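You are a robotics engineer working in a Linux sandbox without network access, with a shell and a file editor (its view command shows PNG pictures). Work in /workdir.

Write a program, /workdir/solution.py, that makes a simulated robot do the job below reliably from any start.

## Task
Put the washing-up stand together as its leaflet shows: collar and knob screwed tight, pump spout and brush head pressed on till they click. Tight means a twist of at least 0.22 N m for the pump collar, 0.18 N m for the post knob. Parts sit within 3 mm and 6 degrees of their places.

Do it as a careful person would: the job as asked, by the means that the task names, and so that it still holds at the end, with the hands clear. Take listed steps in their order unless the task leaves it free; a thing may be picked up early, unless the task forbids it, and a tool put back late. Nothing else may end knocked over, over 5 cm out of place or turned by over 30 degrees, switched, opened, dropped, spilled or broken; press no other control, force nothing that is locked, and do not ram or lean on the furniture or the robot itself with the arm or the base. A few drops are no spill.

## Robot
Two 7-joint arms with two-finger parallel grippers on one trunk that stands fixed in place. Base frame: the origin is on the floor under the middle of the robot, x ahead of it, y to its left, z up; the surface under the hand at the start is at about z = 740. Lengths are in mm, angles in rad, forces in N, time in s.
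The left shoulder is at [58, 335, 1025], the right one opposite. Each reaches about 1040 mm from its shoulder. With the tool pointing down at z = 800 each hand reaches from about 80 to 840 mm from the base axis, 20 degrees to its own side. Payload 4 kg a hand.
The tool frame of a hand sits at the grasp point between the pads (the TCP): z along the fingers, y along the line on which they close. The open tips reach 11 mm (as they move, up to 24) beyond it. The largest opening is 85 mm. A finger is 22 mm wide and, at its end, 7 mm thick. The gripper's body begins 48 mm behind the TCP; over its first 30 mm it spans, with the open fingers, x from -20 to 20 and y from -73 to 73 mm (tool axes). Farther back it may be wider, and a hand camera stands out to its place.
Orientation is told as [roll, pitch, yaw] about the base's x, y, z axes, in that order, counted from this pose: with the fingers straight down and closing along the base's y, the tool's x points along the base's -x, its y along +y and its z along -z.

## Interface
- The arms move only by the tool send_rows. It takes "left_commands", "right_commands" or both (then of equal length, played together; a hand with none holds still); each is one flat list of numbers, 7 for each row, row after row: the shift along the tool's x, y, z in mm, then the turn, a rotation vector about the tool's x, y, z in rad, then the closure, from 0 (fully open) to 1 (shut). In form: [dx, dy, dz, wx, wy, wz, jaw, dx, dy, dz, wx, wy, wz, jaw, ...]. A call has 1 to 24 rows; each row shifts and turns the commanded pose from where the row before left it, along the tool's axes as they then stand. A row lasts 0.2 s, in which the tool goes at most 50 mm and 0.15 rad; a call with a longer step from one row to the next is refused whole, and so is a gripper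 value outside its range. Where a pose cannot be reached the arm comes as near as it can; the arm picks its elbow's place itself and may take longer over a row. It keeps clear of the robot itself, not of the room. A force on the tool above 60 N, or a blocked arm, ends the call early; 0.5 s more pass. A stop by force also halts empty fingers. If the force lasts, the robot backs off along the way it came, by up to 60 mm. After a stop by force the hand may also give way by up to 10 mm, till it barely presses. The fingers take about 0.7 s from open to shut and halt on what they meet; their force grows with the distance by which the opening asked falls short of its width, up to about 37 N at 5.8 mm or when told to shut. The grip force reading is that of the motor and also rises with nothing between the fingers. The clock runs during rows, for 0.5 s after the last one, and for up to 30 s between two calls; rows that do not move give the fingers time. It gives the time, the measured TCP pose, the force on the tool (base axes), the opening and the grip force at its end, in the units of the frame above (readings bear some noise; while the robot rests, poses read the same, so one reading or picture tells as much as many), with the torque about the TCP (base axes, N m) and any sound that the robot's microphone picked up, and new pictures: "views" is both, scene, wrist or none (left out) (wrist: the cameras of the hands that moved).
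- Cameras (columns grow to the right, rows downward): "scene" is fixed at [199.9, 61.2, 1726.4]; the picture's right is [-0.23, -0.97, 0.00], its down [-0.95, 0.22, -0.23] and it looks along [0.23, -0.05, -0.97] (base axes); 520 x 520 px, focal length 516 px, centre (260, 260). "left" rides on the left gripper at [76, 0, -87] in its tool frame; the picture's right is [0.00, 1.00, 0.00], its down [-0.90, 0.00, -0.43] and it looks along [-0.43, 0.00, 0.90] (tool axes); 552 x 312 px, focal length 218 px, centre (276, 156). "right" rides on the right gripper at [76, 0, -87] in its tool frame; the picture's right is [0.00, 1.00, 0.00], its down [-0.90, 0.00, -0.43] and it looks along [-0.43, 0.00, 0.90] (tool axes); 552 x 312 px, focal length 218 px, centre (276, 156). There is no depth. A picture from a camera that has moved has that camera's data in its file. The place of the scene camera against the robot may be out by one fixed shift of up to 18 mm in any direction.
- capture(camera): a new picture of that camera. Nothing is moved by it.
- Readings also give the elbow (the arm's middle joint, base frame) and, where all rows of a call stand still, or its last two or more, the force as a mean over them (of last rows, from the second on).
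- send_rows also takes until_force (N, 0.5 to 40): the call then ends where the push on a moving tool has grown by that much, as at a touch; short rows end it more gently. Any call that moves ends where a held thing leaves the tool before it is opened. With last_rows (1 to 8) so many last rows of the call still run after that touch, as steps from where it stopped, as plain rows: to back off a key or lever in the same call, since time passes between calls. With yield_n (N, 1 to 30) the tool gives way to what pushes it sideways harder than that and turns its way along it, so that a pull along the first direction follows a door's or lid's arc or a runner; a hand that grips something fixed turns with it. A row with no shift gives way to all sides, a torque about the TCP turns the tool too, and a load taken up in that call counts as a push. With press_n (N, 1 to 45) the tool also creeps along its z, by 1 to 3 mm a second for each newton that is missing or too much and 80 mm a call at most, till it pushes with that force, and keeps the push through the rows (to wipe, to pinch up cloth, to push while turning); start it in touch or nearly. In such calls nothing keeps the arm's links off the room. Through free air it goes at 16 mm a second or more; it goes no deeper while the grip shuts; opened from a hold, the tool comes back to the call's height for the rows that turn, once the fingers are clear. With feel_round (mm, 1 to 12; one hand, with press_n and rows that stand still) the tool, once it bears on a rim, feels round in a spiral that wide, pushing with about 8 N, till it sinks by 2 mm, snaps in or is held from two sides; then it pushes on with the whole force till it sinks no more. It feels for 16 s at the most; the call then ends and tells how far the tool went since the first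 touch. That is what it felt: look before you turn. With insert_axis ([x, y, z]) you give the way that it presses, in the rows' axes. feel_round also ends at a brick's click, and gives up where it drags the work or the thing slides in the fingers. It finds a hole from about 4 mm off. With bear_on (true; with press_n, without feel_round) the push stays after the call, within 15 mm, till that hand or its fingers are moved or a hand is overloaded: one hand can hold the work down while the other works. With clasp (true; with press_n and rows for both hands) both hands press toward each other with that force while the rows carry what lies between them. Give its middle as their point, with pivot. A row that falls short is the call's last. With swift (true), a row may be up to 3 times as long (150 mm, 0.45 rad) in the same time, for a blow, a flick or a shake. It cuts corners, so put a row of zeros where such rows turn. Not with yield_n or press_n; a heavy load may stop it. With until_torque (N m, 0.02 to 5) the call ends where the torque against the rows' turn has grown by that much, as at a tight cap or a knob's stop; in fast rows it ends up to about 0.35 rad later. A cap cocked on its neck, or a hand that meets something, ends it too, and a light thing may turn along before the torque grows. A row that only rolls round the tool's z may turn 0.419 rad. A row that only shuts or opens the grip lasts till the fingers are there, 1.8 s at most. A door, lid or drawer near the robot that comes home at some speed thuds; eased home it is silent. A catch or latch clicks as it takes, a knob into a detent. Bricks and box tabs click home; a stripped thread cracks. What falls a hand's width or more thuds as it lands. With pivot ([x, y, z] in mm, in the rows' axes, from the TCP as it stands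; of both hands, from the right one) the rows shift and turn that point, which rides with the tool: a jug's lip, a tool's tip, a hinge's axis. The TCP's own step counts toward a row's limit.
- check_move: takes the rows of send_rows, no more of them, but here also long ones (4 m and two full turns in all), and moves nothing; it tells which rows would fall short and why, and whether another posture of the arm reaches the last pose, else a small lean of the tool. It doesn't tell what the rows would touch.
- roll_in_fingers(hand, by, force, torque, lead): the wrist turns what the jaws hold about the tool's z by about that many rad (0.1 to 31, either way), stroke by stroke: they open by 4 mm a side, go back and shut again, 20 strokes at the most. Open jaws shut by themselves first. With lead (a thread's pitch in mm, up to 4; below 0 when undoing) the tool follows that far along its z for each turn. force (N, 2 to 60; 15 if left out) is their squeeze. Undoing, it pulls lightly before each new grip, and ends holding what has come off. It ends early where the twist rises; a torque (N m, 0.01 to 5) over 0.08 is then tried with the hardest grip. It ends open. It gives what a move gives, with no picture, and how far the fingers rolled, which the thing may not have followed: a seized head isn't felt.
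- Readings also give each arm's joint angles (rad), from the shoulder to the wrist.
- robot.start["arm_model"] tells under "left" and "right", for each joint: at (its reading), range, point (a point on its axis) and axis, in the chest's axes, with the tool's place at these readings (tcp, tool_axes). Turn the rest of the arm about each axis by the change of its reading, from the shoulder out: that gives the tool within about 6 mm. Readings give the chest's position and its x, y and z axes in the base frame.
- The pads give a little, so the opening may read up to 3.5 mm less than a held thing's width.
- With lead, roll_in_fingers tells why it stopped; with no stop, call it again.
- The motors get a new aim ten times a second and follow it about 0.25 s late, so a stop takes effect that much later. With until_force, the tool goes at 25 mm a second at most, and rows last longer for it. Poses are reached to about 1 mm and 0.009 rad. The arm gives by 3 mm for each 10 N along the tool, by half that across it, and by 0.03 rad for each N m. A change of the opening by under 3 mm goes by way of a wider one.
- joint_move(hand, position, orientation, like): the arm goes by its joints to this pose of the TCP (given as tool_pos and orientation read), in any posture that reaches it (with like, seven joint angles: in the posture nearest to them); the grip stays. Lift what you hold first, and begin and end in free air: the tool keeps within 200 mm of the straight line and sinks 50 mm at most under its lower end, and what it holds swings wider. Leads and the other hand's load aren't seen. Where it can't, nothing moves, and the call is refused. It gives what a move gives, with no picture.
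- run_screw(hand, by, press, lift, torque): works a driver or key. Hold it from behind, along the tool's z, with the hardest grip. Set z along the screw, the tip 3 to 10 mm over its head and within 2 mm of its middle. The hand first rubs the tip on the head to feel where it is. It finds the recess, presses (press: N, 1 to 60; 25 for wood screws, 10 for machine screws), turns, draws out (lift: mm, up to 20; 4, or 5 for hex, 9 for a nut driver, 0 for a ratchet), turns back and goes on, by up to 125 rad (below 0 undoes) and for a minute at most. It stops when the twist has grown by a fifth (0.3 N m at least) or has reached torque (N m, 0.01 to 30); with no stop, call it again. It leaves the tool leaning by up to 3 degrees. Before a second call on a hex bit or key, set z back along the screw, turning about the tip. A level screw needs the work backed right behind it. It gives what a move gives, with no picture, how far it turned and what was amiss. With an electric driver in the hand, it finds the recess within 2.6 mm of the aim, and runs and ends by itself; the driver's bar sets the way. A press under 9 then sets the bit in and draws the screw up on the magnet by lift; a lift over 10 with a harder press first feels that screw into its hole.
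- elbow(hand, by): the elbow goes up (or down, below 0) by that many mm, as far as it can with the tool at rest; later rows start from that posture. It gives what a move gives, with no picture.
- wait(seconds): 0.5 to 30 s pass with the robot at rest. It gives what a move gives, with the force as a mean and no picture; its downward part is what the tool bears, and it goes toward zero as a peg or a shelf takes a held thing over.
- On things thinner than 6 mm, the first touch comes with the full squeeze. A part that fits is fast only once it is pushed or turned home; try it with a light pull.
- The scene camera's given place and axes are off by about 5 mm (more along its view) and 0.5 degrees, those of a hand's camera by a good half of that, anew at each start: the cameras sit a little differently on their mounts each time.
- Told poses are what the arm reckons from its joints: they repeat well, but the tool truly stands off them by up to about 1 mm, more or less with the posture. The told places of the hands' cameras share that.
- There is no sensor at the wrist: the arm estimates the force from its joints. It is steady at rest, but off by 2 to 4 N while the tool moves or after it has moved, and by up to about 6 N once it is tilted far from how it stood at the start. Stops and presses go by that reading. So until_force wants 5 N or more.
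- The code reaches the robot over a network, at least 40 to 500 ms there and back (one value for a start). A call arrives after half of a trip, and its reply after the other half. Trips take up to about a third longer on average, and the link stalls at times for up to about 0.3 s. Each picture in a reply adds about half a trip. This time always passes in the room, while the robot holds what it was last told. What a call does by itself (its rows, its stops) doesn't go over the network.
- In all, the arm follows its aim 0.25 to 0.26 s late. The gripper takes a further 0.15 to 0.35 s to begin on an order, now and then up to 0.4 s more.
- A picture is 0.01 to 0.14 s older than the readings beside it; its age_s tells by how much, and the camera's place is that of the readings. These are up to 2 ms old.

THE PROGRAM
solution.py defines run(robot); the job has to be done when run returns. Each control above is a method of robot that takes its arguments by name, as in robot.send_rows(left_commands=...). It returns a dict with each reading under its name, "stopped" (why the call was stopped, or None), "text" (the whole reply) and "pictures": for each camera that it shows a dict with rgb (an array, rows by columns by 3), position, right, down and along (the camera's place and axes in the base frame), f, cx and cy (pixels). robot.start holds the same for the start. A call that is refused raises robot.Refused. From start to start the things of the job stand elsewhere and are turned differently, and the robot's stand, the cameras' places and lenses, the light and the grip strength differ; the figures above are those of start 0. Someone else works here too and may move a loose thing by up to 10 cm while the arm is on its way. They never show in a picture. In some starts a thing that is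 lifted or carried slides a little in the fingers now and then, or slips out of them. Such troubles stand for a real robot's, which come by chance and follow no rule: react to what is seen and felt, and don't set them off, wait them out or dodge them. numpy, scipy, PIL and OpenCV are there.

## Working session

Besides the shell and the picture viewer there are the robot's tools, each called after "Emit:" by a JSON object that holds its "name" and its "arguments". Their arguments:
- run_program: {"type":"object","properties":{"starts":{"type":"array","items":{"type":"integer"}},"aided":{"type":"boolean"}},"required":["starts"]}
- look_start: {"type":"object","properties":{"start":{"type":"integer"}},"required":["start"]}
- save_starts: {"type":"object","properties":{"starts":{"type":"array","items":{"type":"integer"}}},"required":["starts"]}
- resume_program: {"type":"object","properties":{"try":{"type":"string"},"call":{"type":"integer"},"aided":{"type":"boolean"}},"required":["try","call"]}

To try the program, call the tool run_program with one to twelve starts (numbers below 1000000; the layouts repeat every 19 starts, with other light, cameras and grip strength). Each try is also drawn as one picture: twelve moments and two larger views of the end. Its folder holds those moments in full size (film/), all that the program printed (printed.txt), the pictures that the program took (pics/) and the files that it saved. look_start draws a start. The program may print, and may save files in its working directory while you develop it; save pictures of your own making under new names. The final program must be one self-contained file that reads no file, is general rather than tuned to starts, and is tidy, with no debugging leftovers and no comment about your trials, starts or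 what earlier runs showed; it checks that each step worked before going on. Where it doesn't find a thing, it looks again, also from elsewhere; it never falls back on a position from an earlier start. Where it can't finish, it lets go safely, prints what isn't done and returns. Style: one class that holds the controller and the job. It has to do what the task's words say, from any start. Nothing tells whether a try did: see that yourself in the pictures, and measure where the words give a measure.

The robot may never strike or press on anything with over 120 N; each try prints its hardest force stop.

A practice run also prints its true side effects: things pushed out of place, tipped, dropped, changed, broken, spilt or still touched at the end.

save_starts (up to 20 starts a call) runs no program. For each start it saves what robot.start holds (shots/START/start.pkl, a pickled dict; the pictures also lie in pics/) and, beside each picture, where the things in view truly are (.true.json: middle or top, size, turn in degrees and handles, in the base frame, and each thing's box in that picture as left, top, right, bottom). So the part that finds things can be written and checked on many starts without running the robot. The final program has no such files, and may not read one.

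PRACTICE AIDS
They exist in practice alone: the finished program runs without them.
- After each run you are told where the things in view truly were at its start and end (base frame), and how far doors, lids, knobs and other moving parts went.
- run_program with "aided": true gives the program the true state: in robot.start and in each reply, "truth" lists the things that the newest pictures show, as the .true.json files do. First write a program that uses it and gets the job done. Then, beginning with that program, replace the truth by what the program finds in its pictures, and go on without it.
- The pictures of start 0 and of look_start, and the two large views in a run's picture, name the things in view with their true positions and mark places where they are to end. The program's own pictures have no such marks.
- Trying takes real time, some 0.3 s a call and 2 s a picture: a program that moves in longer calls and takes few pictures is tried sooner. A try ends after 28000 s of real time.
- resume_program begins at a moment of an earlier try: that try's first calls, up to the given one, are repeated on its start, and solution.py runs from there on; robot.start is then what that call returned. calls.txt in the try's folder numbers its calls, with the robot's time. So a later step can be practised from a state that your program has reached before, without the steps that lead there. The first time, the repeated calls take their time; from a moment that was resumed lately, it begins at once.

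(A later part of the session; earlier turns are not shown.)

```bash
cd /workdir && ls && wc -l src/*.py dev/*.py && cat dev/build.sh && nproc && free -g
```

```text
__pycache__
dev
pics
runs
shots
solution.py
src
start0
  214 src/a_geom.py
   58 src/ab_parts.py
  155 src/b_fit.py
   81 src/d_arm.py
  147 src/e_control.py
   11 src/f_job.py
   29 dev/core.py
   38 dev/dims.py
   28 dev/hooks.py
   68 dev/lib0.py
    8 dev/mont.py
   21 dev/rect.py
    7 dev/truth.py
    4 dev/x_survey.py
  869 total
#!/bin/bash
cd /workdir
if [ -n "$1" ]; then cat $(LC_ALL=C ls src/*.py) dev/hooks.py $1 > solution.py; else cat $(LC_ALL=C ls src/*.py) > solution.py; fi
python3 -m py_compile solution.py && wc -l solution.py
2
               total        used        free      shared  buff/cache   available
Mem:               3           0           3           0           0           3
Swap:              0           0           0
```

```bash
cd /workdir && cat src/a_geom.py src/ab_parts.py
```

```text
"""Assembles the washing-up stand with two arms, guided by the hand cameras.

Every part is known by its shape alone. It is found by matching that shape to
the edges and colours in the pictures, is measured again from close by just
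before it is used, and is checked in the hand and once more in its place.
Lengths are in mm, angles in rad, forces in N; a pose is a 4 x 4 matrix.
"""
from types import SimpleNamespace as Record

import cv2
import numpy as np
from scipy import ndimage
from scipy.spatial.transform import Rotation

DEG = np.pi / 180
TABLE = 740.0
UP = np.array([0.0, 0.0, 1.0])
TOOL_DOWN = np.diag([-1.0, 1.0, -1.0])
HOLE_OVERRUN = 0.5  # holes stand this far out of the face that they open
EDGE_SPREAD = 1.0  # pixels

# How freely a pose may change in a fit: three shifts, then three turns.
MOUNT_SLACK = np.array([3, 3, 3, 0.4 * DEG, 0.4 * DEG, 0.4 * DEG])
ON_TABLE = np.array([20, 20, 0, 0, 0, 0.5])


# ---------------------------------------------------------------- geometry

def pose(xyz=(0, 0, 0), rot=None):
    out = np.eye(4)
    out[:3, 3] = xyz
    if rot is not None:
        out[:3, :3] = rot
    return out


def turn(vector):
    return Rotation.from_rotvec(vector).as_matrix()


def turn_vector(rot):
    return Rotation.from_matrix(rot[:3, :3]).as_rotvec()


def about_z(angle):
    c, s = np.cos(angle), np.sin(angle)
    return np.array([[c, -s, 0], [s, c, 0], [0, 0, 1]])


def about_y(angle):
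    c, s = np.cos(angle), np.sin(angle)
    return np.array([[c, 0, s], [0, 1, 0], [-s, 0, c]])


def inverse(frame):
    return pose(-frame[:3, :3].T @ frame[:3, 3], frame[:3, :3].T)


def carry(frame, points):
    return np.asarray(points, float) @ frame[:3, :3].T + frame[:3, 3]


def shifted(frame, by):
    return pose(frame[:3, 3] + by, frame[:3, :3])


def unit(vectors):
    return vectors / np.maximum(np.linalg.norm(vectors, axis=-1, keepdims=True), 1e-9)


def wrap(angle, period=2 * np.pi):
    return (angle + period / 2) % period - period / 2


def yaw_of(frame):
    return np.arctan2(-frame[0, 1], frame[1, 1])


def lean_of(frame):
    return np.arccos(np.clip(frame[2, 2], -1, 1))


# ------------------------------------------------------------------ shapes

def box(sx, sy, z0, z1, colour=None, at=(0, 0), hole=False):
    return Record(round=False, colour=colour, hole=hole,
                  lo=np.array([at[0] - sx / 2, at[1] - sy / 2, z0]),
                  hi=np.array([at[0] + sx / 2, at[1] + sy / 2, z1]))


def lathe(profile, colour=None, at=(0, 0), hole=False):
    """A round solid from (radius, height) pairs, heights rising."""
    r, z = np.array(profile, float).T
    solid = box(2 * r.max(), 2 * r.max(), z[0], z[-1], colour, at, hole)
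    solid.round, solid.r, solid.z, solid.at = True, r, z, np.array([*at, 0.0])
    return solid


def disc(radius, z0, z1, colour=None, at=(0, 0), hole=False):
    return lathe([(radius, z0), (radius, z1)], colour, at, hole)


def solid_distance(solid, points):
    x, y, z = points[..., 0], points[..., 1], points[..., 2]
    gaps = [np.maximum(solid.lo[2] - z, z - solid.hi[2])]
    if solid.round:
        gaps.append(np.hypot(x - solid.at[0], y - solid.at[1]) - np.interp(z, solid.z, solid.r))
    else:
        gaps.append(np.maximum(solid.lo[0] - x, x - solid.hi[0]))
        gaps.append(np.maximum(solid.lo[1] - y, y - solid.hi[1]))
    outside = np.sqrt(sum(np.maximum(g, 0) ** 2 for g in gaps))
    return outside + np.minimum(np.maximum.reduce(gaps), 0)


def distance(shape, points):
    """Signed distance from points, given in the shape's frame, to the shape."""
    out = np.minimum.reduce([solid_distance(s, points) for s in shape if not s.hole])
    for solid in shape:
        if solid.hole:
            out = np.maximum(out, -solid_distance(solid, points))
    return out


def bounds(shape):
    return (np.min([s.lo for s in shape if not s.hole], axis=0),
            np.max([s.hi for s in shape if not s.hole], axis=0))


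def ray_span(lo, hi, points, rays):
    """Where rays from the points enter and leave a box."""
    rays = np.where(np.abs(rays) < 1e-9, 1e-9, rays)
    a, b = (lo - points) / rays, (hi - points) / rays
    return np.maximum(np.minimum(a, b).max(1), 0), np.maximum(a, b).min(1)


def hidden(shape, points, eye):
    """Which points the shape hides from the eye, all in the shape's frame."""
    rays = unit(eye - points)
    out = np.zeros(len(points), bool)
    holes = [s for s in shape if s.hole]
    for solid in shape:
        if solid.hole:
            continue
        near, far = ray_span(solid.lo + 0.1, solid.hi - 0.1, points, rays)
        far = np.minimum(far, np.linalg.norm(eye - points, axis=1))
        test = (far > near) & ~out
        if not (solid.round or holes):
            out |= test
        elif test.any():
            steps = near[test, None] + (far - near)[test, None] * np.linspace(0.03, 1, 16) ** 1.5
            along = points[test, None] + steps[..., None] * rays[test, None]
            out[test] = (distance([solid] + holes, along) < -0.09).any(1)
    return out


def segment(a, b, spacing):
    length = np.linalg.norm(b - a)
    count = int(np.clip(length / spacing, 1, 40))
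    margin = min(0.5, max(0.5 / count, 0.8 * spacing / length))
    return (a + np.linspace(margin, 1 - margin, count)[:, None] * (b - a),
            np.tile((b - a) / length, (count, 1)))


def solid_edges(solid, eye, spacing):
    """Points and tangents along a solid's creases and its outline."""
    reach = HOLE_OVERRUN if solid.hole else 0
    if not solid.round:
        ends = np.array([solid.lo, solid.hi - reach * UP])
        for axis in range(3):
            for i, j in ((0, 0), (0, 1), (1, 0), (1, 1)):
                a, b = (ends[np.roll([k, i, j], axis), [0, 1, 2]] for k in (0, 1))
                yield segment(a, b, spacing)
        return
    for r, z in ((solid.r[0], solid.z[0]), (solid.r[-1], solid.z[-1] - reach)):
        angle = np.linspace(0, 2 * np.pi, 4 * max(2, int(np.pi * r / 2 / spacing)), endpoint=False)
        out = np.column_stack([np.cos(angle), np.sin(angle), 0 * angle])
        yield solid.at + r * out + z * UP, np.cross(UP, out)
    if solid.hole:
        return
    to_eye = eye - solid.at
    for r0, r1, z0, z1 in zip(solid.r, solid.r[1:], solid.z, solid.z[1:]):
        cosine = (r0 + (r1 - r0) * (eye[2] - z0) / (z1 - z0)) / max(np.hypot(*to_eye[:2]), 1e-6)
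        for side in (-1, 1) if abs(cosine) < 0.95 else ():
            out = about_z(np.arctan2(to_eye[1], to_eye[0]) + side * np.arccos(cosine))[:, 0]
            yield segment(solid.at + r0 * out + z0 * UP, solid.at + r1 * out + z1 * UP, spacing)


def surface(shape, spacing):
    """Points spread over the shape's outer faces, and the colour at each."""
    def steps(a, b):
        return np.linspace(a, b, max(2, int(np.ceil((b - a) / spacing)) + 1))

    points, colours = [], []
    for solid in (s for s in shape if not s.hole):
        if solid.round:
            rings = [(np.interp(z, solid.z, solid.r), z) for z in steps(solid.z[0], solid.z[-1])]
            rings += [(r, solid.z[end]) for end in (0, -1) for r in steps(0, solid.r[end])[:-1]]
            own = np.array([solid.at + [r * np.cos(a / r), r * np.sin(a / r), z]
                            for r, z in np.add(rings, 1e-6) for a in steps(0, 2 * np.pi * r)[:-1]])
        else:
            own = np.stack(np.meshgrid(*map(steps, solid.lo, solid.hi)), -1).reshape(-1, 3)
        own = own[np.abs(distance(shape, own)) < 0.15]
        points.append(own)
        colours += [solid.colour] * len(own)
    return np.concatenate(points), np.array(colours)


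def visible_edges(shape, eye, spacing):
    runs = [run for solid in shape for run in solid_edges(solid, eye, spacing)]
    points, tangents = (np.concatenate(column) for column in zip(*runs))
    line = np.concatenate([np.full(len(run[0]), k) for k, run in enumerate(runs)])
    keep = np.abs(distance(shape, points)) < 0.15
    keep[keep] = ~hidden(shape, points[keep], eye)
    return points[keep], tangents[keep], line[keep]


# ------------------------------------------------------------------- parts

def part(name, shape, symmetry, on=None, seat=(0, 0, 0), width=0, low=0, depth=0, bite=19):
    """A part, with its origin under its middle.

    symmetry: the least turn that leaves it the same (0: round). It belongs at
    seat in the frame of the part named by on, and slides in by depth to get
    there. It is gripped across width; the pads stay above the height low, and
    its axis crosses them bite from their tips.
    """
    return Record(name=name, shape=shape, symmetry=symmetry, on=on, seat=pose(seat), width=width,
                  low=low, depth=depth, bite=bite, cloud=surface(shape, 6)[0], pose=None,
                  held=False, fitted=False, slack=ON_TABLE, pivot=np.zeros(3))


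def make_parts():
    full, half, quarter = 2 * np.pi, np.pi, np.pi / 2
    parts = [
        part("base", [box(249.7, 119.7, 0, 26, "beige"),
                      box(53.5, 53.5, 12.3, 26.5, at=(-85, -12), hole=True),
                      box(73.7, 49.6, 19.6, 26.5, at=(0, -24), hole=True),
                      disc(23.8, 11.5, 26.5, at=(85, -14), hole=True),
                      box(16.6, 16.6, 6, 26.5, at=(0, 36), hole=True)], full),
        part("block", [box(104, 48, 0, 70, "wood")], half),
        part("leaflet", [box(420, 297, -1, 0, "paper", at=(0, 148.5))], full),
        part("flask", [box(51, 51, 0, 80, "green"), disc(14.7, 80, 94, "green"),
                       lathe([(8.7, 4), (8.7, 92.5), (10.7, 94.5)], hole=True)],
             quarter, "base", (-85, -12, 12), width=52, low=38, depth=14),
        part("grid", [box(71.7, 47.8, 0, 16, "brown")]
             + [box(5, 34.5, -0.5, 16.5, at=(12 * k, 0), hole=True) for k in range(-2, 3)],
             half, "base", (0, -24, 20), width=48, low=7, depth=6, bite=6),
        part("pot", [disc(22.9, 0, 42, "green"), lathe([(16, 5), (16, 40), (18.5, 42.5)], hole=True)],
             0, "base", (85, -14, 12), width=45.6, low=17, depth=14, bite=12),
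        part("insert", [disc(3, 0, 46, "white"), lathe([(4, 46), (8, 56), (8, 77)], "white"),
                        disc(14.1, 77, 80, "white"), disc(7.4, 80, 96, "white"), disc(4, 96, 108, "steel")],
             0, "flask", (0, 0, 17), width=15, low=81.5, depth=77, bite=8),
        part("handle", [lathe([(14.9, 0), (14.9, 34), (9.2, 50), (11, 112)], "wood"),
                        disc(4.5, 112, 121, "wood")],
             0, "pot", (0, 0, 5), width=21.2, low=70, depth=37),
        part("collar", [disc(19.5, 0, 16, "steel"), disc(8, 13, 16.5, hole=True)],
             0, "flask", (0, 0, 84), width=38.8, low=2.5, depth=41, bite=7),
        part("spout", [lathe([(11.9, 0), (11.9, 20.5), (9.8, 24)], "black"),
                       box(8, 26, 16, 22.3, "black", at=(0, -22.7))],
             full, "insert", (0, 0, 96), width=24, low=2.5, depth=12, bite=10),
        part("head", [disc(21, 0, 15.6, "wood"), lathe([(19, 15.6), (21.1, 36)], "straw")],
             0, "handle", (0, 0, 112), width=42, low=2.5, depth=9, bite=7),
        part("post", [box(15.6, 15.6, 0, 170.5, "brown"), box(9.8, 9.8, 170.5, 181.3, "brown"),
                      disc(2.5, 181.3, 194, "steel")],
             quarter, "base", (0, 36, 6), width=16, low=130, depth=20),
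        part("bar", [box(149.7, 21.7, 0, 12, "brown"), box(10.6, 10.6, -0.5, 12.5, hole=True),
                     disc(4, 12, 26, "steel", at=(66, 0)), disc(4, 12, 26, "steel", at=(-66, 0))],
             half, "post", (0, 0, 170.5), width=22, low=2, depth=23.5, bite=6),
        part("knob", [lathe([(13.1, 0), (13.1, 16), (10.6, 19)], "black")],
             0, "bar", (0, 0, 12), width=27, low=2.5, depth=11.5, bite=7),
    ]
    return {p.name: p for p in parts}
```

```bash
cd /workdir && cat src/b_fit.py src/d_arm.py
```

```text
# ------------------------------------------------------ fitting to pictures

def finger_tip(gap):
    """How far the finger tips reach beyond the TCP at an opening."""
    return 24.3 - 57 + np.sqrt(57 ** 2 - (gap / 2 - 5.5) ** 2)


def finger_shape(gap):
    tip, shape = finger_tip(gap), [box(42, 146, -82, -48)]
    for side in (-1, 1):
        shape += [box(23, 8, -48, tip, at=(0, side * (gap / 2 + 4))),
                  box(23, 16, -48, tip - 6, at=(0, side * (gap / 2 + 8))),
                  box(40, 34, -60, tip - 38, at=(0, side * (gap / 2 + 17))),
                  box(40, 70 - gap / 2, -60, tip - 54, at=(0, side * (gap / 4 + 35)))]
    return shape


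def camera_of(view):
    return view.tool @ view.hand.mount


def project(view, points):
    local = carry(inverse(camera_of(view)), points)
    depth = np.maximum(local[..., 2:], 1.0)
    return view.focal * local[..., :2] / depth + view.centre, local


def sample(image, pixels):
    pixels = pixels.astype(np.float32)
    return cv2.remap(image, pixels[..., 0], pixels[..., 1], cv2.INTER_LINEAR,
                     borderMode=cv2.BORDER_REPLICATE)


def in_sight(view, points, others):
    """Which points lie in the picture, hidden neither by the fingers nor by other things."""
    pixels, local = project(view, points)
    keep = (local[:, 2] > 20) & np.all((pixels > 4) & (pixels < view.size - 5), axis=1)
    eye = camera_of(view)[:3, 3]
    for shape, frame in [(view.fingers, view.tool)] + [(o.shape, place_in(o, view)) for o in others]:
        if keep.any():
            back = inverse(frame)
            keep[keep] = ~hidden(shape, carry(back, points[keep]), carry(back, eye))
    return keep


def place_in(thing, view):
    """A held thing's pose is counted from the tool, any other from the robot's base."""
    return view.tool @ thing.pose if thing.held else thing.pose


def match_edges(thing, view, others, reach):
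    """Seeks a picture edge within reach pixels of each visible model edge point."""
    frame, camera = place_in(thing, view), camera_of(view)
    eye = carry(inverse(frame), camera[:3, 3])
    spacing = 2.5 * max(np.linalg.norm(eye - np.mean(bounds(thing.shape), axis=0)), 60) / view.focal
    model, tangents, line = visible_edges(thing.shape, eye, spacing)
    keep = in_sight(view, carry(frame, model), [o for o in others if o.name != thing.name])
    if keep.sum() < 4:
        return None
    model, tangents, line = model[keep], tangents[keep], line[keep]
    pixels = project(view, carry(frame, model))[0]
    ahead = project(view, carry(frame, model + tangents * spacing / 10))[0] - pixels
    length = np.minimum(np.linalg.norm(ahead, axis=1) * 10 / 2.5, 1)
    ahead = unit(ahead)
    normals = np.column_stack([-ahead[:, 1], ahead[:, 0]])

    apart = pixels[None] - pixels[:, None]
    across = np.abs(np.einsum("ijk,ik->ij", apart, normals))
    beside = ((np.abs(np.einsum("ijk,ik->ij", apart, ahead)) < 4) & (np.abs(ahead @ ahead.T) > 0.85)
              & (line[None] != line[:, None]))
    room = np.where(beside, across, 99).min(1)

    offsets = np.arange(-2 * round(reach) - 4, 2 * round(reach) + 5) / 2
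    scan = pixels[:, None] + offsets[None, :, None] * normals[:, None]
    profile = sum(sample(view.image, scan + side * ahead[:, None]) for side in (-1, 0, 1)) / 3
    slope = 2 * ndimage.gaussian_filter1d(profile, 1.5, axis=1, order=1, mode="nearest")
    strength = np.linalg.norm(slope, axis=2)
    before, middle, after = strength[:, 2:-4], strength[:, 3:-3], strength[:, 4:-2]
    peaks = (middle >= before) & (middle > after)
    merit = peaks * middle / (middle + 12) * np.exp(-0.5 * (offsets[3:-3] / (0.8 * reach)) ** 2)
    rows, best = np.arange(len(model)), merit.argmax(1)
    a, b, c = before[rows, best], middle[rows, best], after[rows, best]
    found = offsets[3:-3][best] + 0.25 * np.clip((c - a) / np.maximum(2 * b - a - c, 1e-6), -1, 1)
    clear = peaks[rows, best] * np.clip((b - view.noise) / (3 * view.noise), 0, 1)
    return Record(thing=thing, view=view, model=model, normals=normals, line=line, miss=found,
                  goal=pixels + found[:, None] * normals, clear=clear,
                  weight=length * np.clip((room - 1) / 3, 0.1, 1))


def fit(things, views, others=(), reaches=(5, 3, 2, 2), hand=None):
    """Moves the things, and the hand's camera mount if given, till the edges agree.

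    A thing's slack gives the spread of its six motions about its present pose:
    three shifts, and three turns about its pivot.
    """
    spread = np.concatenate([t.slack for t in things] + ([MOUNT_SLACK] if hand else []))
    prior, moved = 1 / np.maximum(spread, 1e-6) ** 2, np.zeros(len(spread))
    everything = list(things) + [o for o in others if all(o.name != t.name for t in things)]
    for reach in reaches:
        matches = [(k, match_edges(thing, view, everything, reach))
                   for k, thing in enumerate(things) for view in views]
        for scale in (0.8 * reach, 0.5 * reach, 0.3 * reach, 0.25 * reach):
            normal, pull = np.diag(prior), -prior * moved
            for k, match in matches:
                if match is None:
                    continue
                view, frame = match.view, place_in(match.thing, match.view)
                points, camera = carry(frame, match.model), camera_of(view)
                pixels, local = project(view, points)
                error = np.sum((match.goal - pixels) * match.normals, axis=1)
                lateral = np.sum(match.normals * local[:, :2], axis=1) / local[:, 2]
                slope = np.column_stack([match.normals, -lateral]) * (view.focal / local[:, 2:])
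                slope = slope @ camera[:3, :3].T
                axes = view.tool[:3, :3] if match.thing.held else np.eye(3)
                arm = points - carry(frame, match.thing.pivot)
                columns, index = [slope @ axes, np.cross(arm, slope) @ axes], np.arange(6) + 6 * k
                if hand:
                    axes, arm = view.tool[:3, :3], points - camera[:3, 3]
                    columns += [-slope @ axes, -np.cross(arm, slope) @ axes]
                    index = np.r_[index, np.arange(6) + 6 * len(things)]
                rows = np.hstack(columns)
                weight = match.weight * match.clear / (1 + (error / scale) ** 2) ** 1.5 / EDGE_SPREAD ** 2
                normal[np.ix_(index, index)] += rows.T @ (weight[:, None] * rows)
                pull[index] += rows.T @ (weight * error)
            step = np.linalg.solve(normal, pull)
            moved += step
            for thing, own in zip(things, step.reshape(-1, 6)):
                thing.pose = nudged(thing.pose, own, thing.pivot)
            if hand:
                hand.mount = nudged(hand.mount, step[-6:], np.zeros(3))


def nudged(frame, step, pivot):
    rot = turn(step[3:]) @ frame[:3, :3]
    return pose(carry(frame, pivot) + step[:3] - rot @ pivot, rot)


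def edge_support(thing, views, others=()):
    """The share of the thing's visible edges that the pictures bear out."""
    matches = [m for m in (match_edges(thing, view, others, 2) for view in views) if m]
    agree = sum(np.sum(m.weight * m.clear * np.exp(-0.5 * m.miss ** 2)) for m in matches)
    return agree / (sum(m.weight.sum() for m in matches) + 2)


def make_view(picture, hand, tool, gap):
    rgb = picture["rgb"].astype(np.float32)
    image = rgb @ np.array([[0.577, 1.1, 0.6], [0.577, -1.1, 0.6], [0.577, 0, -1.2]], np.float32)
    slope = np.linalg.norm(ndimage.gaussian_filter(image, (1, 0.85, 0), order=(0, 1, 0)), axis=2)
    fingers = [box(*(s.hi - s.lo + 3)[:2], s.lo[2], s.hi[2] + 1.5, at=(s.hi + s.lo)[:2] / 2)
               for s in finger_shape(gap)]
    return Record(hand=hand, tool=tool, rgb=rgb, image=image, fingers=fingers, focal=picture["f"],
                  centre=np.array([picture["cx"], picture["cy"]]) - 0.5,
                  size=np.array(rgb.shape[1::-1]), noise=max(1.0, 1.3 * np.median(slope)))


# --------------------------------------------------------------------- arms

UPPER_ARM, FOREARM, WRIST_TO_TCP = 421.0, 314.5, 309.5


def tool_pose(xyz, yaw, tilt=0.0):
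    """The tool with its closing line level, tilted about that line."""
    return pose(xyz, about_z(yaw) @ about_y(tilt) @ TOOL_DOWN)


def hand_shape(gap):
    """Fingers, gripper body, camera and wrist in the tool's frame."""
    return finger_shape(gap) + [disc(53, -150, -81), disc(48, -360, -150),
                                box(56, 44, -132, -76, at=(80, 0)), box(50, 96, -205, -140, at=(58, 0))]


HAND_CLOUD = surface(hand_shape(85), 25)[0]


def corners(shape):
    return np.array([[x, y, z] for s in shape for x in (s.lo[0], s.hi[0])
                     for y in (s.lo[1], s.hi[1]) for z in (s.lo[2], s.hi[2])])


def posture(hand, tool):
    """The arm's build with the elbow on top.

    roll is the last joint's angle from the gap in its range, where the camera
    faces the shoulder; bend is the angle between forearm and tool.
    """
    span = tool[:3, 3] - WRIST_TO_TCP * tool[:3, 2] - hand.shoulder
    reach = np.linalg.norm(span)
    ahead = span / reach
    along = np.clip((reach ** 2 + UPPER_ARM ** 2 - FOREARM ** 2) / (2 * reach), 0, UPPER_ARM)
    elbow = along * ahead + np.sqrt(UPPER_ARM ** 2 - along ** 2) * unit(UP - ahead[2] * ahead)
    forearm = unit(span - elbow) @ tool[:3, :3]
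    return Record(reach=reach, heading=np.arctan2(span[1], span[0]), bend=np.arccos(forearm[2]),
                  roll=np.arctan2(-forearm[1], -forearm[0]) % (2 * np.pi), elbow=hand.shoulder + elbow)


def strain(hand, tool):
    """0 for an easy pose, 1 at the edge of what the arm can do."""
    arm = posture(hand, tool)
    return max(0, (arm.reach - 670) / 55, (290 - arm.reach) / 42, (arm.bend - 1.8) / 0.2,
               (0.45 - arm.bend) / 0.35, (abs(arm.roll - np.pi) - 135 * DEG) / (35 * DEG))


def swing(hand, start, roll, goal, via=None):
    """Poses from start to goal that keep the last joint, now at roll, within its range."""
    a, b = start[:3, 3], goal[:3, 3]
    bulge = np.zeros(3) if via is None else np.array([*(via - (a + b)[:2] / 2), 0])
    first, last = posture(hand, start), posture(hand, goal)
    veer, spin = last.heading - first.heading, last.roll - roll
    spin += wrap(yaw_of(goal) - yaw_of(start) - veer - spin)
    leans = [about_z(-yaw_of(end)) @ end[:3, :3] for end in (start, goal)]
    tip = turn_vector(leans[1] @ leans[0].T)
    count = 2 + int(max((np.linalg.norm(b - a) + 2 * np.linalg.norm(bulge)) / 25,
                        (abs(veer + spin) + np.linalg.norm(tip)) / 0.11))
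    path = []
    for share in np.arange(1, count + 1) / count:
        share -= 0.25 * np.sin(2 * np.pi * share) / (2 * np.pi)
        rot = about_z(yaw_of(start) + share * (veer + spin)) @ turn(share * tip) @ leans[0]
        step = pose(a + share * (b - a) + np.sin(np.pi * share) * bulge, rot)
        off_course = posture(hand, step).heading - first.heading - share * veer
        path.append(pose(step[:3, 3], about_z(off_course) @ rot))
    return path


def rows_along(start, path, closure, step):
    """Rows for send_rows, none longer than step."""
    rows, here = [], start
    for goal in path:
        shift, spin = goal[:3, 3] - here[:3, 3], turn_vector(inverse(here) @ goal)
        count = max(1, int(np.ceil(max(np.linalg.norm(shift) / step, np.linalg.norm(spin) / 0.145))))
        for k in range(count):
            axes = here[:3, :3] @ turn(spin * k / count)
            rows.append([*(shift @ axes / count), *(spin / count), closure])
        here = goal
    return rows
```

```bash
cd /workdir && cat src/e_control.py src/f_job.py dev/hooks.py dev/x_survey.py dev/mont.py dev/truth.py
```

```text
class StandAssembler:
    """The controller and the job. A step that cannot be finished raises RuntimeError."""

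    def __init__(self, robot):
        self.robot = robot
        self.state = dict(robot.start)
        self.parts = make_parts()
        self.left = self.make_hand("left", 1, (400, 370, 1270))
        self.right = self.make_hand("right", -1, (380, -520, 1200))
        self.left_bound = max(self.tool(self.left)[1, 3], self.state["left_elbow"][1]) + 80

    def make_hand(self, name, side, rest):
        hand = Record(name=name, side=side, rest=tool_pose(rest, np.pi), closure=0.0, load=None, offsets=[],
                      shoulder=np.add(self.state["chest position"], self.state["arm_model"][name]["point"][1]))
        hand.told_mount = inverse(self.tool(hand)) @ self.told_camera(self.state["pictures"][name])
        hand.mount = hand.told_mount.copy()
        return hand

    # ------------------------------------------------------------ readings

    def call(self, control, **arguments):
        reply = getattr(self.robot, control)(**arguments)
        self.state.update(reply)
        return reply

    def tool(self, hand):
        rot = Rotation.from_euler("xyz", self.state[hand.name + "_orientation"]).as_matrix()
        return pose(self.state[hand.name + "_tool_pos"], rot @ TOOL_DOWN)

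    def gap(self, hand):
        return float(np.clip(self.state[hand.name + "_finger_gap"], 0, 85))

    def roll(self, hand):
        return np.pi - hand.side * self.state[hand.name + "_joint angles"][6]

    def other(self, hand):
        return self.left if hand is self.right else self.right

    @staticmethod
    def told_camera(picture):
        axes = np.column_stack([picture["right"], picture["down"], picture["along"]])
        return pose(picture["position"], Rotation.from_matrix(axes).as_matrix())

    def view(self, hand, picture):
        return make_view(picture, hand, self.tool(hand), self.gap(hand))

    def look(self, hand):
        self.call("wait", seconds=0.5)
        return self.view(hand, self.call("capture", camera=hand.name)["pictures"][hand.name])

    # -------------------------------------------------------------- motion

    def follow(self, hand, path, step=40, **options):
        """Moves along the poses; gives the last reply."""
        rows = rows_along(self.tool(hand), path, hand.closure, step)
        for chunk in np.array_split(np.array(rows), -(-len(rows) // 24)):
            reply = self.call("send_rows", **{hand.name + "_commands": chunk.ravel().tolist()}, **options)
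            if reply["stopped"]:
                break
        return reply

    def shift(self, hand, by, step=20, **options):
        return self.follow(hand, [shifted(self.tool(hand), by)], step, **options)

    def set_gap(self, hand, gap):
        hand.closure = float(np.clip(1 - gap / 85, 0, 1))
        return self.follow(hand, [self.tool(hand)])

    def standing(self, but=()):
        names = [p.name for p in but]
        return [p for p in self.parts.values() if p.pose is not None and not p.held and p.name not in names]

    def obstacles(self, hand, but=()):
        other = self.other(hand)
        clouds = [carry(p.pose, p.cloud) for p in self.standing(but)]
        return np.concatenate(clouds + [carry(other.rest, HAND_CLOUD)])

    def clearance(self, tool, gap, obstacles, load=None, grip=None):
        """The least distance, up to 40, from the hand and its load to the obstacles."""
        least = 40.0
        for shape, frame in [(hand_shape(gap), tool)] + ([(load.shape, tool @ grip)] if load else []):
            solids = [s for s in shape if not s.hole]
            outline = carry(frame, corners(solids))
            least = min(least, self.left_bound + 20 - outline[:, 1].max())
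            near = obstacles[obstacles[:, 2] > outline[:, 2].min() - least]
            near = near[np.all((near > outline.min(0) - least) & (near < outline.max(0) + least), axis=1)]
            if len(near):
                least = min(least, distance(solids, carry(inverse(frame), near)).min())
        return least

    def route(self, hand, start, roll, goal, gap, load=None, grip=None):
        """A short clear way: up, across and down. None if there is none."""
        obstacles = self.obstacles(hand, [load] if load else [])
        a, b = start[:3, 3], goal[:3, 3]
        aside = unit(np.cross(UP, b - a + [1e-3, 0, 0]))[:2]
        vias = [(0, None), (300, hand.shoulder[:2] + [380, -130 * hand.side])]
        vias += [(40 + abs(d), (a + b)[:2] / 2 + d * aside) for d in (-140, -90, -45, 45, 90, 140)]
        heights = np.arange(max(a[2], b[2]), max(a[2], b[2], TABLE + 440) + 1, 20)
        ends = min(self.clearance(end, gap, obstacles, load, grip) for end in (start, goal))
        small = np.linalg.norm(b - a) < 100 and np.linalg.norm(turn_vector(inverse(start) @ goal)) < 0.3
        for margin in (min(20, ends - 1) if small else 20, min(8, ends - 1)):
            for _, height, via in sorted(((extra + 2 * z, z, via) for z in heights for extra, via in vias),
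                                         key=lambda option: option[0]):
                lifted = [shifted(end, (height - end[2, 3]) * UP) for end in (start, goal)]
                lifted = [self.within_reach(hand, high, end) for high, end in zip(lifted, (start, goal))]
                path = [lifted[0]] + swing(hand, lifted[0], roll, lifted[1], via)
                if all(246 < posture(hand, step).reach < 728 for step in path) and all(
                        self.clearance(path[k], gap, obstacles, load, grip) >= margin
                        for k in np.argsort(np.arange(len(path)) * 0.382 % 1)):
                    return path + [goal]
        return None

    @staticmethod
    def within_reach(hand, high, low):
        while posture(hand, high).reach > 722 and high[2, 3] > low[2, 3] + 5:
            high = shifted(high, -5 * UP)
        return high

    def travel(self, hand, goal):
        """Takes the hand to the goal round whatever stands between."""
        if goal is not hand.rest:
            self.park(self.other(hand))
        load = hand.load
        for _ in range(3):
            path = self.route(hand, self.tool(hand), self.roll(hand), goal, self.gap(hand),
                              load, load.pose if load else None)
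            if path is None:
                raise RuntimeError(f"the {hand.name} hand finds no clear way")
            stopped = self.follow(hand, path)["stopped"]
            miss = inverse(self.tool(hand)) @ goal
            if not stopped and np.linalg.norm(miss[:3, 3]) < 6 and np.linalg.norm(turn_vector(miss)) < 3 * DEG:
                return self.raise_elbow(hand)
            self.shift(hand, 30 * UP)
            self.raise_elbow(hand)
        raise RuntimeError(f"the {hand.name} hand does not get there")

    def raise_elbow(self, hand):
        """Brings a strayed elbow back on top, away from the room and the other arm."""
        stray = self.state[hand.name + "_elbow"] - posture(hand, self.tool(hand)).elbow
        if np.linalg.norm(stray) > 50:
            self.call("elbow", hand=hand.name, by=100)

    def park(self, hand):
        if np.linalg.norm(self.tool(hand)[:3, 3] - hand.rest[:3, 3]) > 20:
            self.travel(hand, hand.rest)

    # ------------------------------------------------------------- finding

    def sweep(self, hand):
        """Pictures of the hand's half of the table from above everything on it."""
        views = []
        for x, y, yaw in ((430, 170, 270), (430, 170, 90), (400, 300, 180), (590, 300, 180),
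                          (590, 90, 180), (400, 90, 180)):
            self.travel(hand, tool_pose((x, 40 + hand.side * y, TABLE + 305), hand.side * yaw * DEG))
            views.append(self.look(hand))
        return views


import pickle, time, traceback
np.set_printoptions(precision=2, suppress=True, linewidth=220)
_LOG = open('log.txt', 'w')
def log(*a):
    print(*a, file=_LOG, flush=True)
TN = {'base':'stand base','block':'packing block','leaflet':'stand leaflet','flask':'soap flask','grid':'sponge grid','pot':'brush pot','insert':'pump insert','handle':'brush handle','collar':'pump collar','spout':'pump spout','head':'brush head','post':'square post','bar':'cloth bar','knob':'post knob'}
class Dev(StandAssembler):
    nview = 0; ncall = 0
    def __init__(s, robot):
        s.T = {t['name']: t for t in robot.start.get('truth') or []}
        super().__init__(robot)
    def call(s, control, **a):
        r = super().call(control, **a); s.ncall += 1
        for t in r.get('truth') or []: s.T[t['name']] = t
        h = a.get('hand') or ('left' if 'left_commands' in a else 'right' if 'right_commands' in a else None)
        extra = [l for l in r['text'].split('\n') if not l.startswith(('time_s', 'left_', 'right_', 'chest', 'left joints', 'right joints', 'taken', 'stops so far'))]
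        if h and control != 'check_move':
            log(f"  #{s.ncall} {s.state['time_s']} {control} {h}", {k: (len(v) // 7 if 'commands' in k else np.round(v, 2).tolist()) for k, v in a.items() if k != 'hand'}, s.state[h + '_tool_pos'], s.state[h + '_orientation'], 'F', s.state[h + '_force'], 'gap', s.state[h + '_finger_gap'], 'el', s.state[h + '_elbow'][1], *extra)
        elif extra: log(f'  #{s.ncall}', control, *extra)
        return r
    def view(s, hand, picture):
        v = super().view(hand, picture); v.index = s.nview
        pickle.dump(dict(pic=picture, hand=hand.name, tool=v.tool, gap=s.gap(hand), mount=hand.mount, T=dict(s.T), ncall=s.ncall,
                         parts={n: (p.pose, p.held, p.fitted) for n, p in s.parts.items()}), open(f'v{s.nview:03d}.pkl', 'wb'))
        log(f'  view {s.nview} {hand.name}'); s.nview += 1
        return v
def run(robot):
    s=Dev(robot)
    for h in (s.left,s.right): s.view(h,robot.start['pictures'][h.name])
    for h in (s.left,s.right): s.sweep(h)
import pickle,cv2,numpy as np,sys
def load(f): return pickle.load(open(f,'rb'))
def mont(ims,cols,out):
    h=max(i.shape[0] for i in ims); w=max(i.shape[1] for i in ims); rows=-(-len(ims)//cols)
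    M=np.zeros((rows*h,cols*w,3),np.uint8)
    for k,i in enumerate(ims): M[k//cols*h:k//cols*h+i.shape[0],k%cols*w:k%cols*w+i.shape[1]]=i
    cv2.imwrite(out,M[:,:,::-1])
def gam(im,g=0.7): return (255*(im/255.)**g).astype(np.uint8)
import json,glob,pickle
def truth(i):
    T={}
    for f in glob.glob(f'/workdir/shots/{i}/pics/*.true.json'):
        for t in json.load(open(f))['things']: T[t['name']]=t
    return T
def start(i): return pickle.load(open(f'/workdir/shots/{i}/start.pkl','rb'))
```

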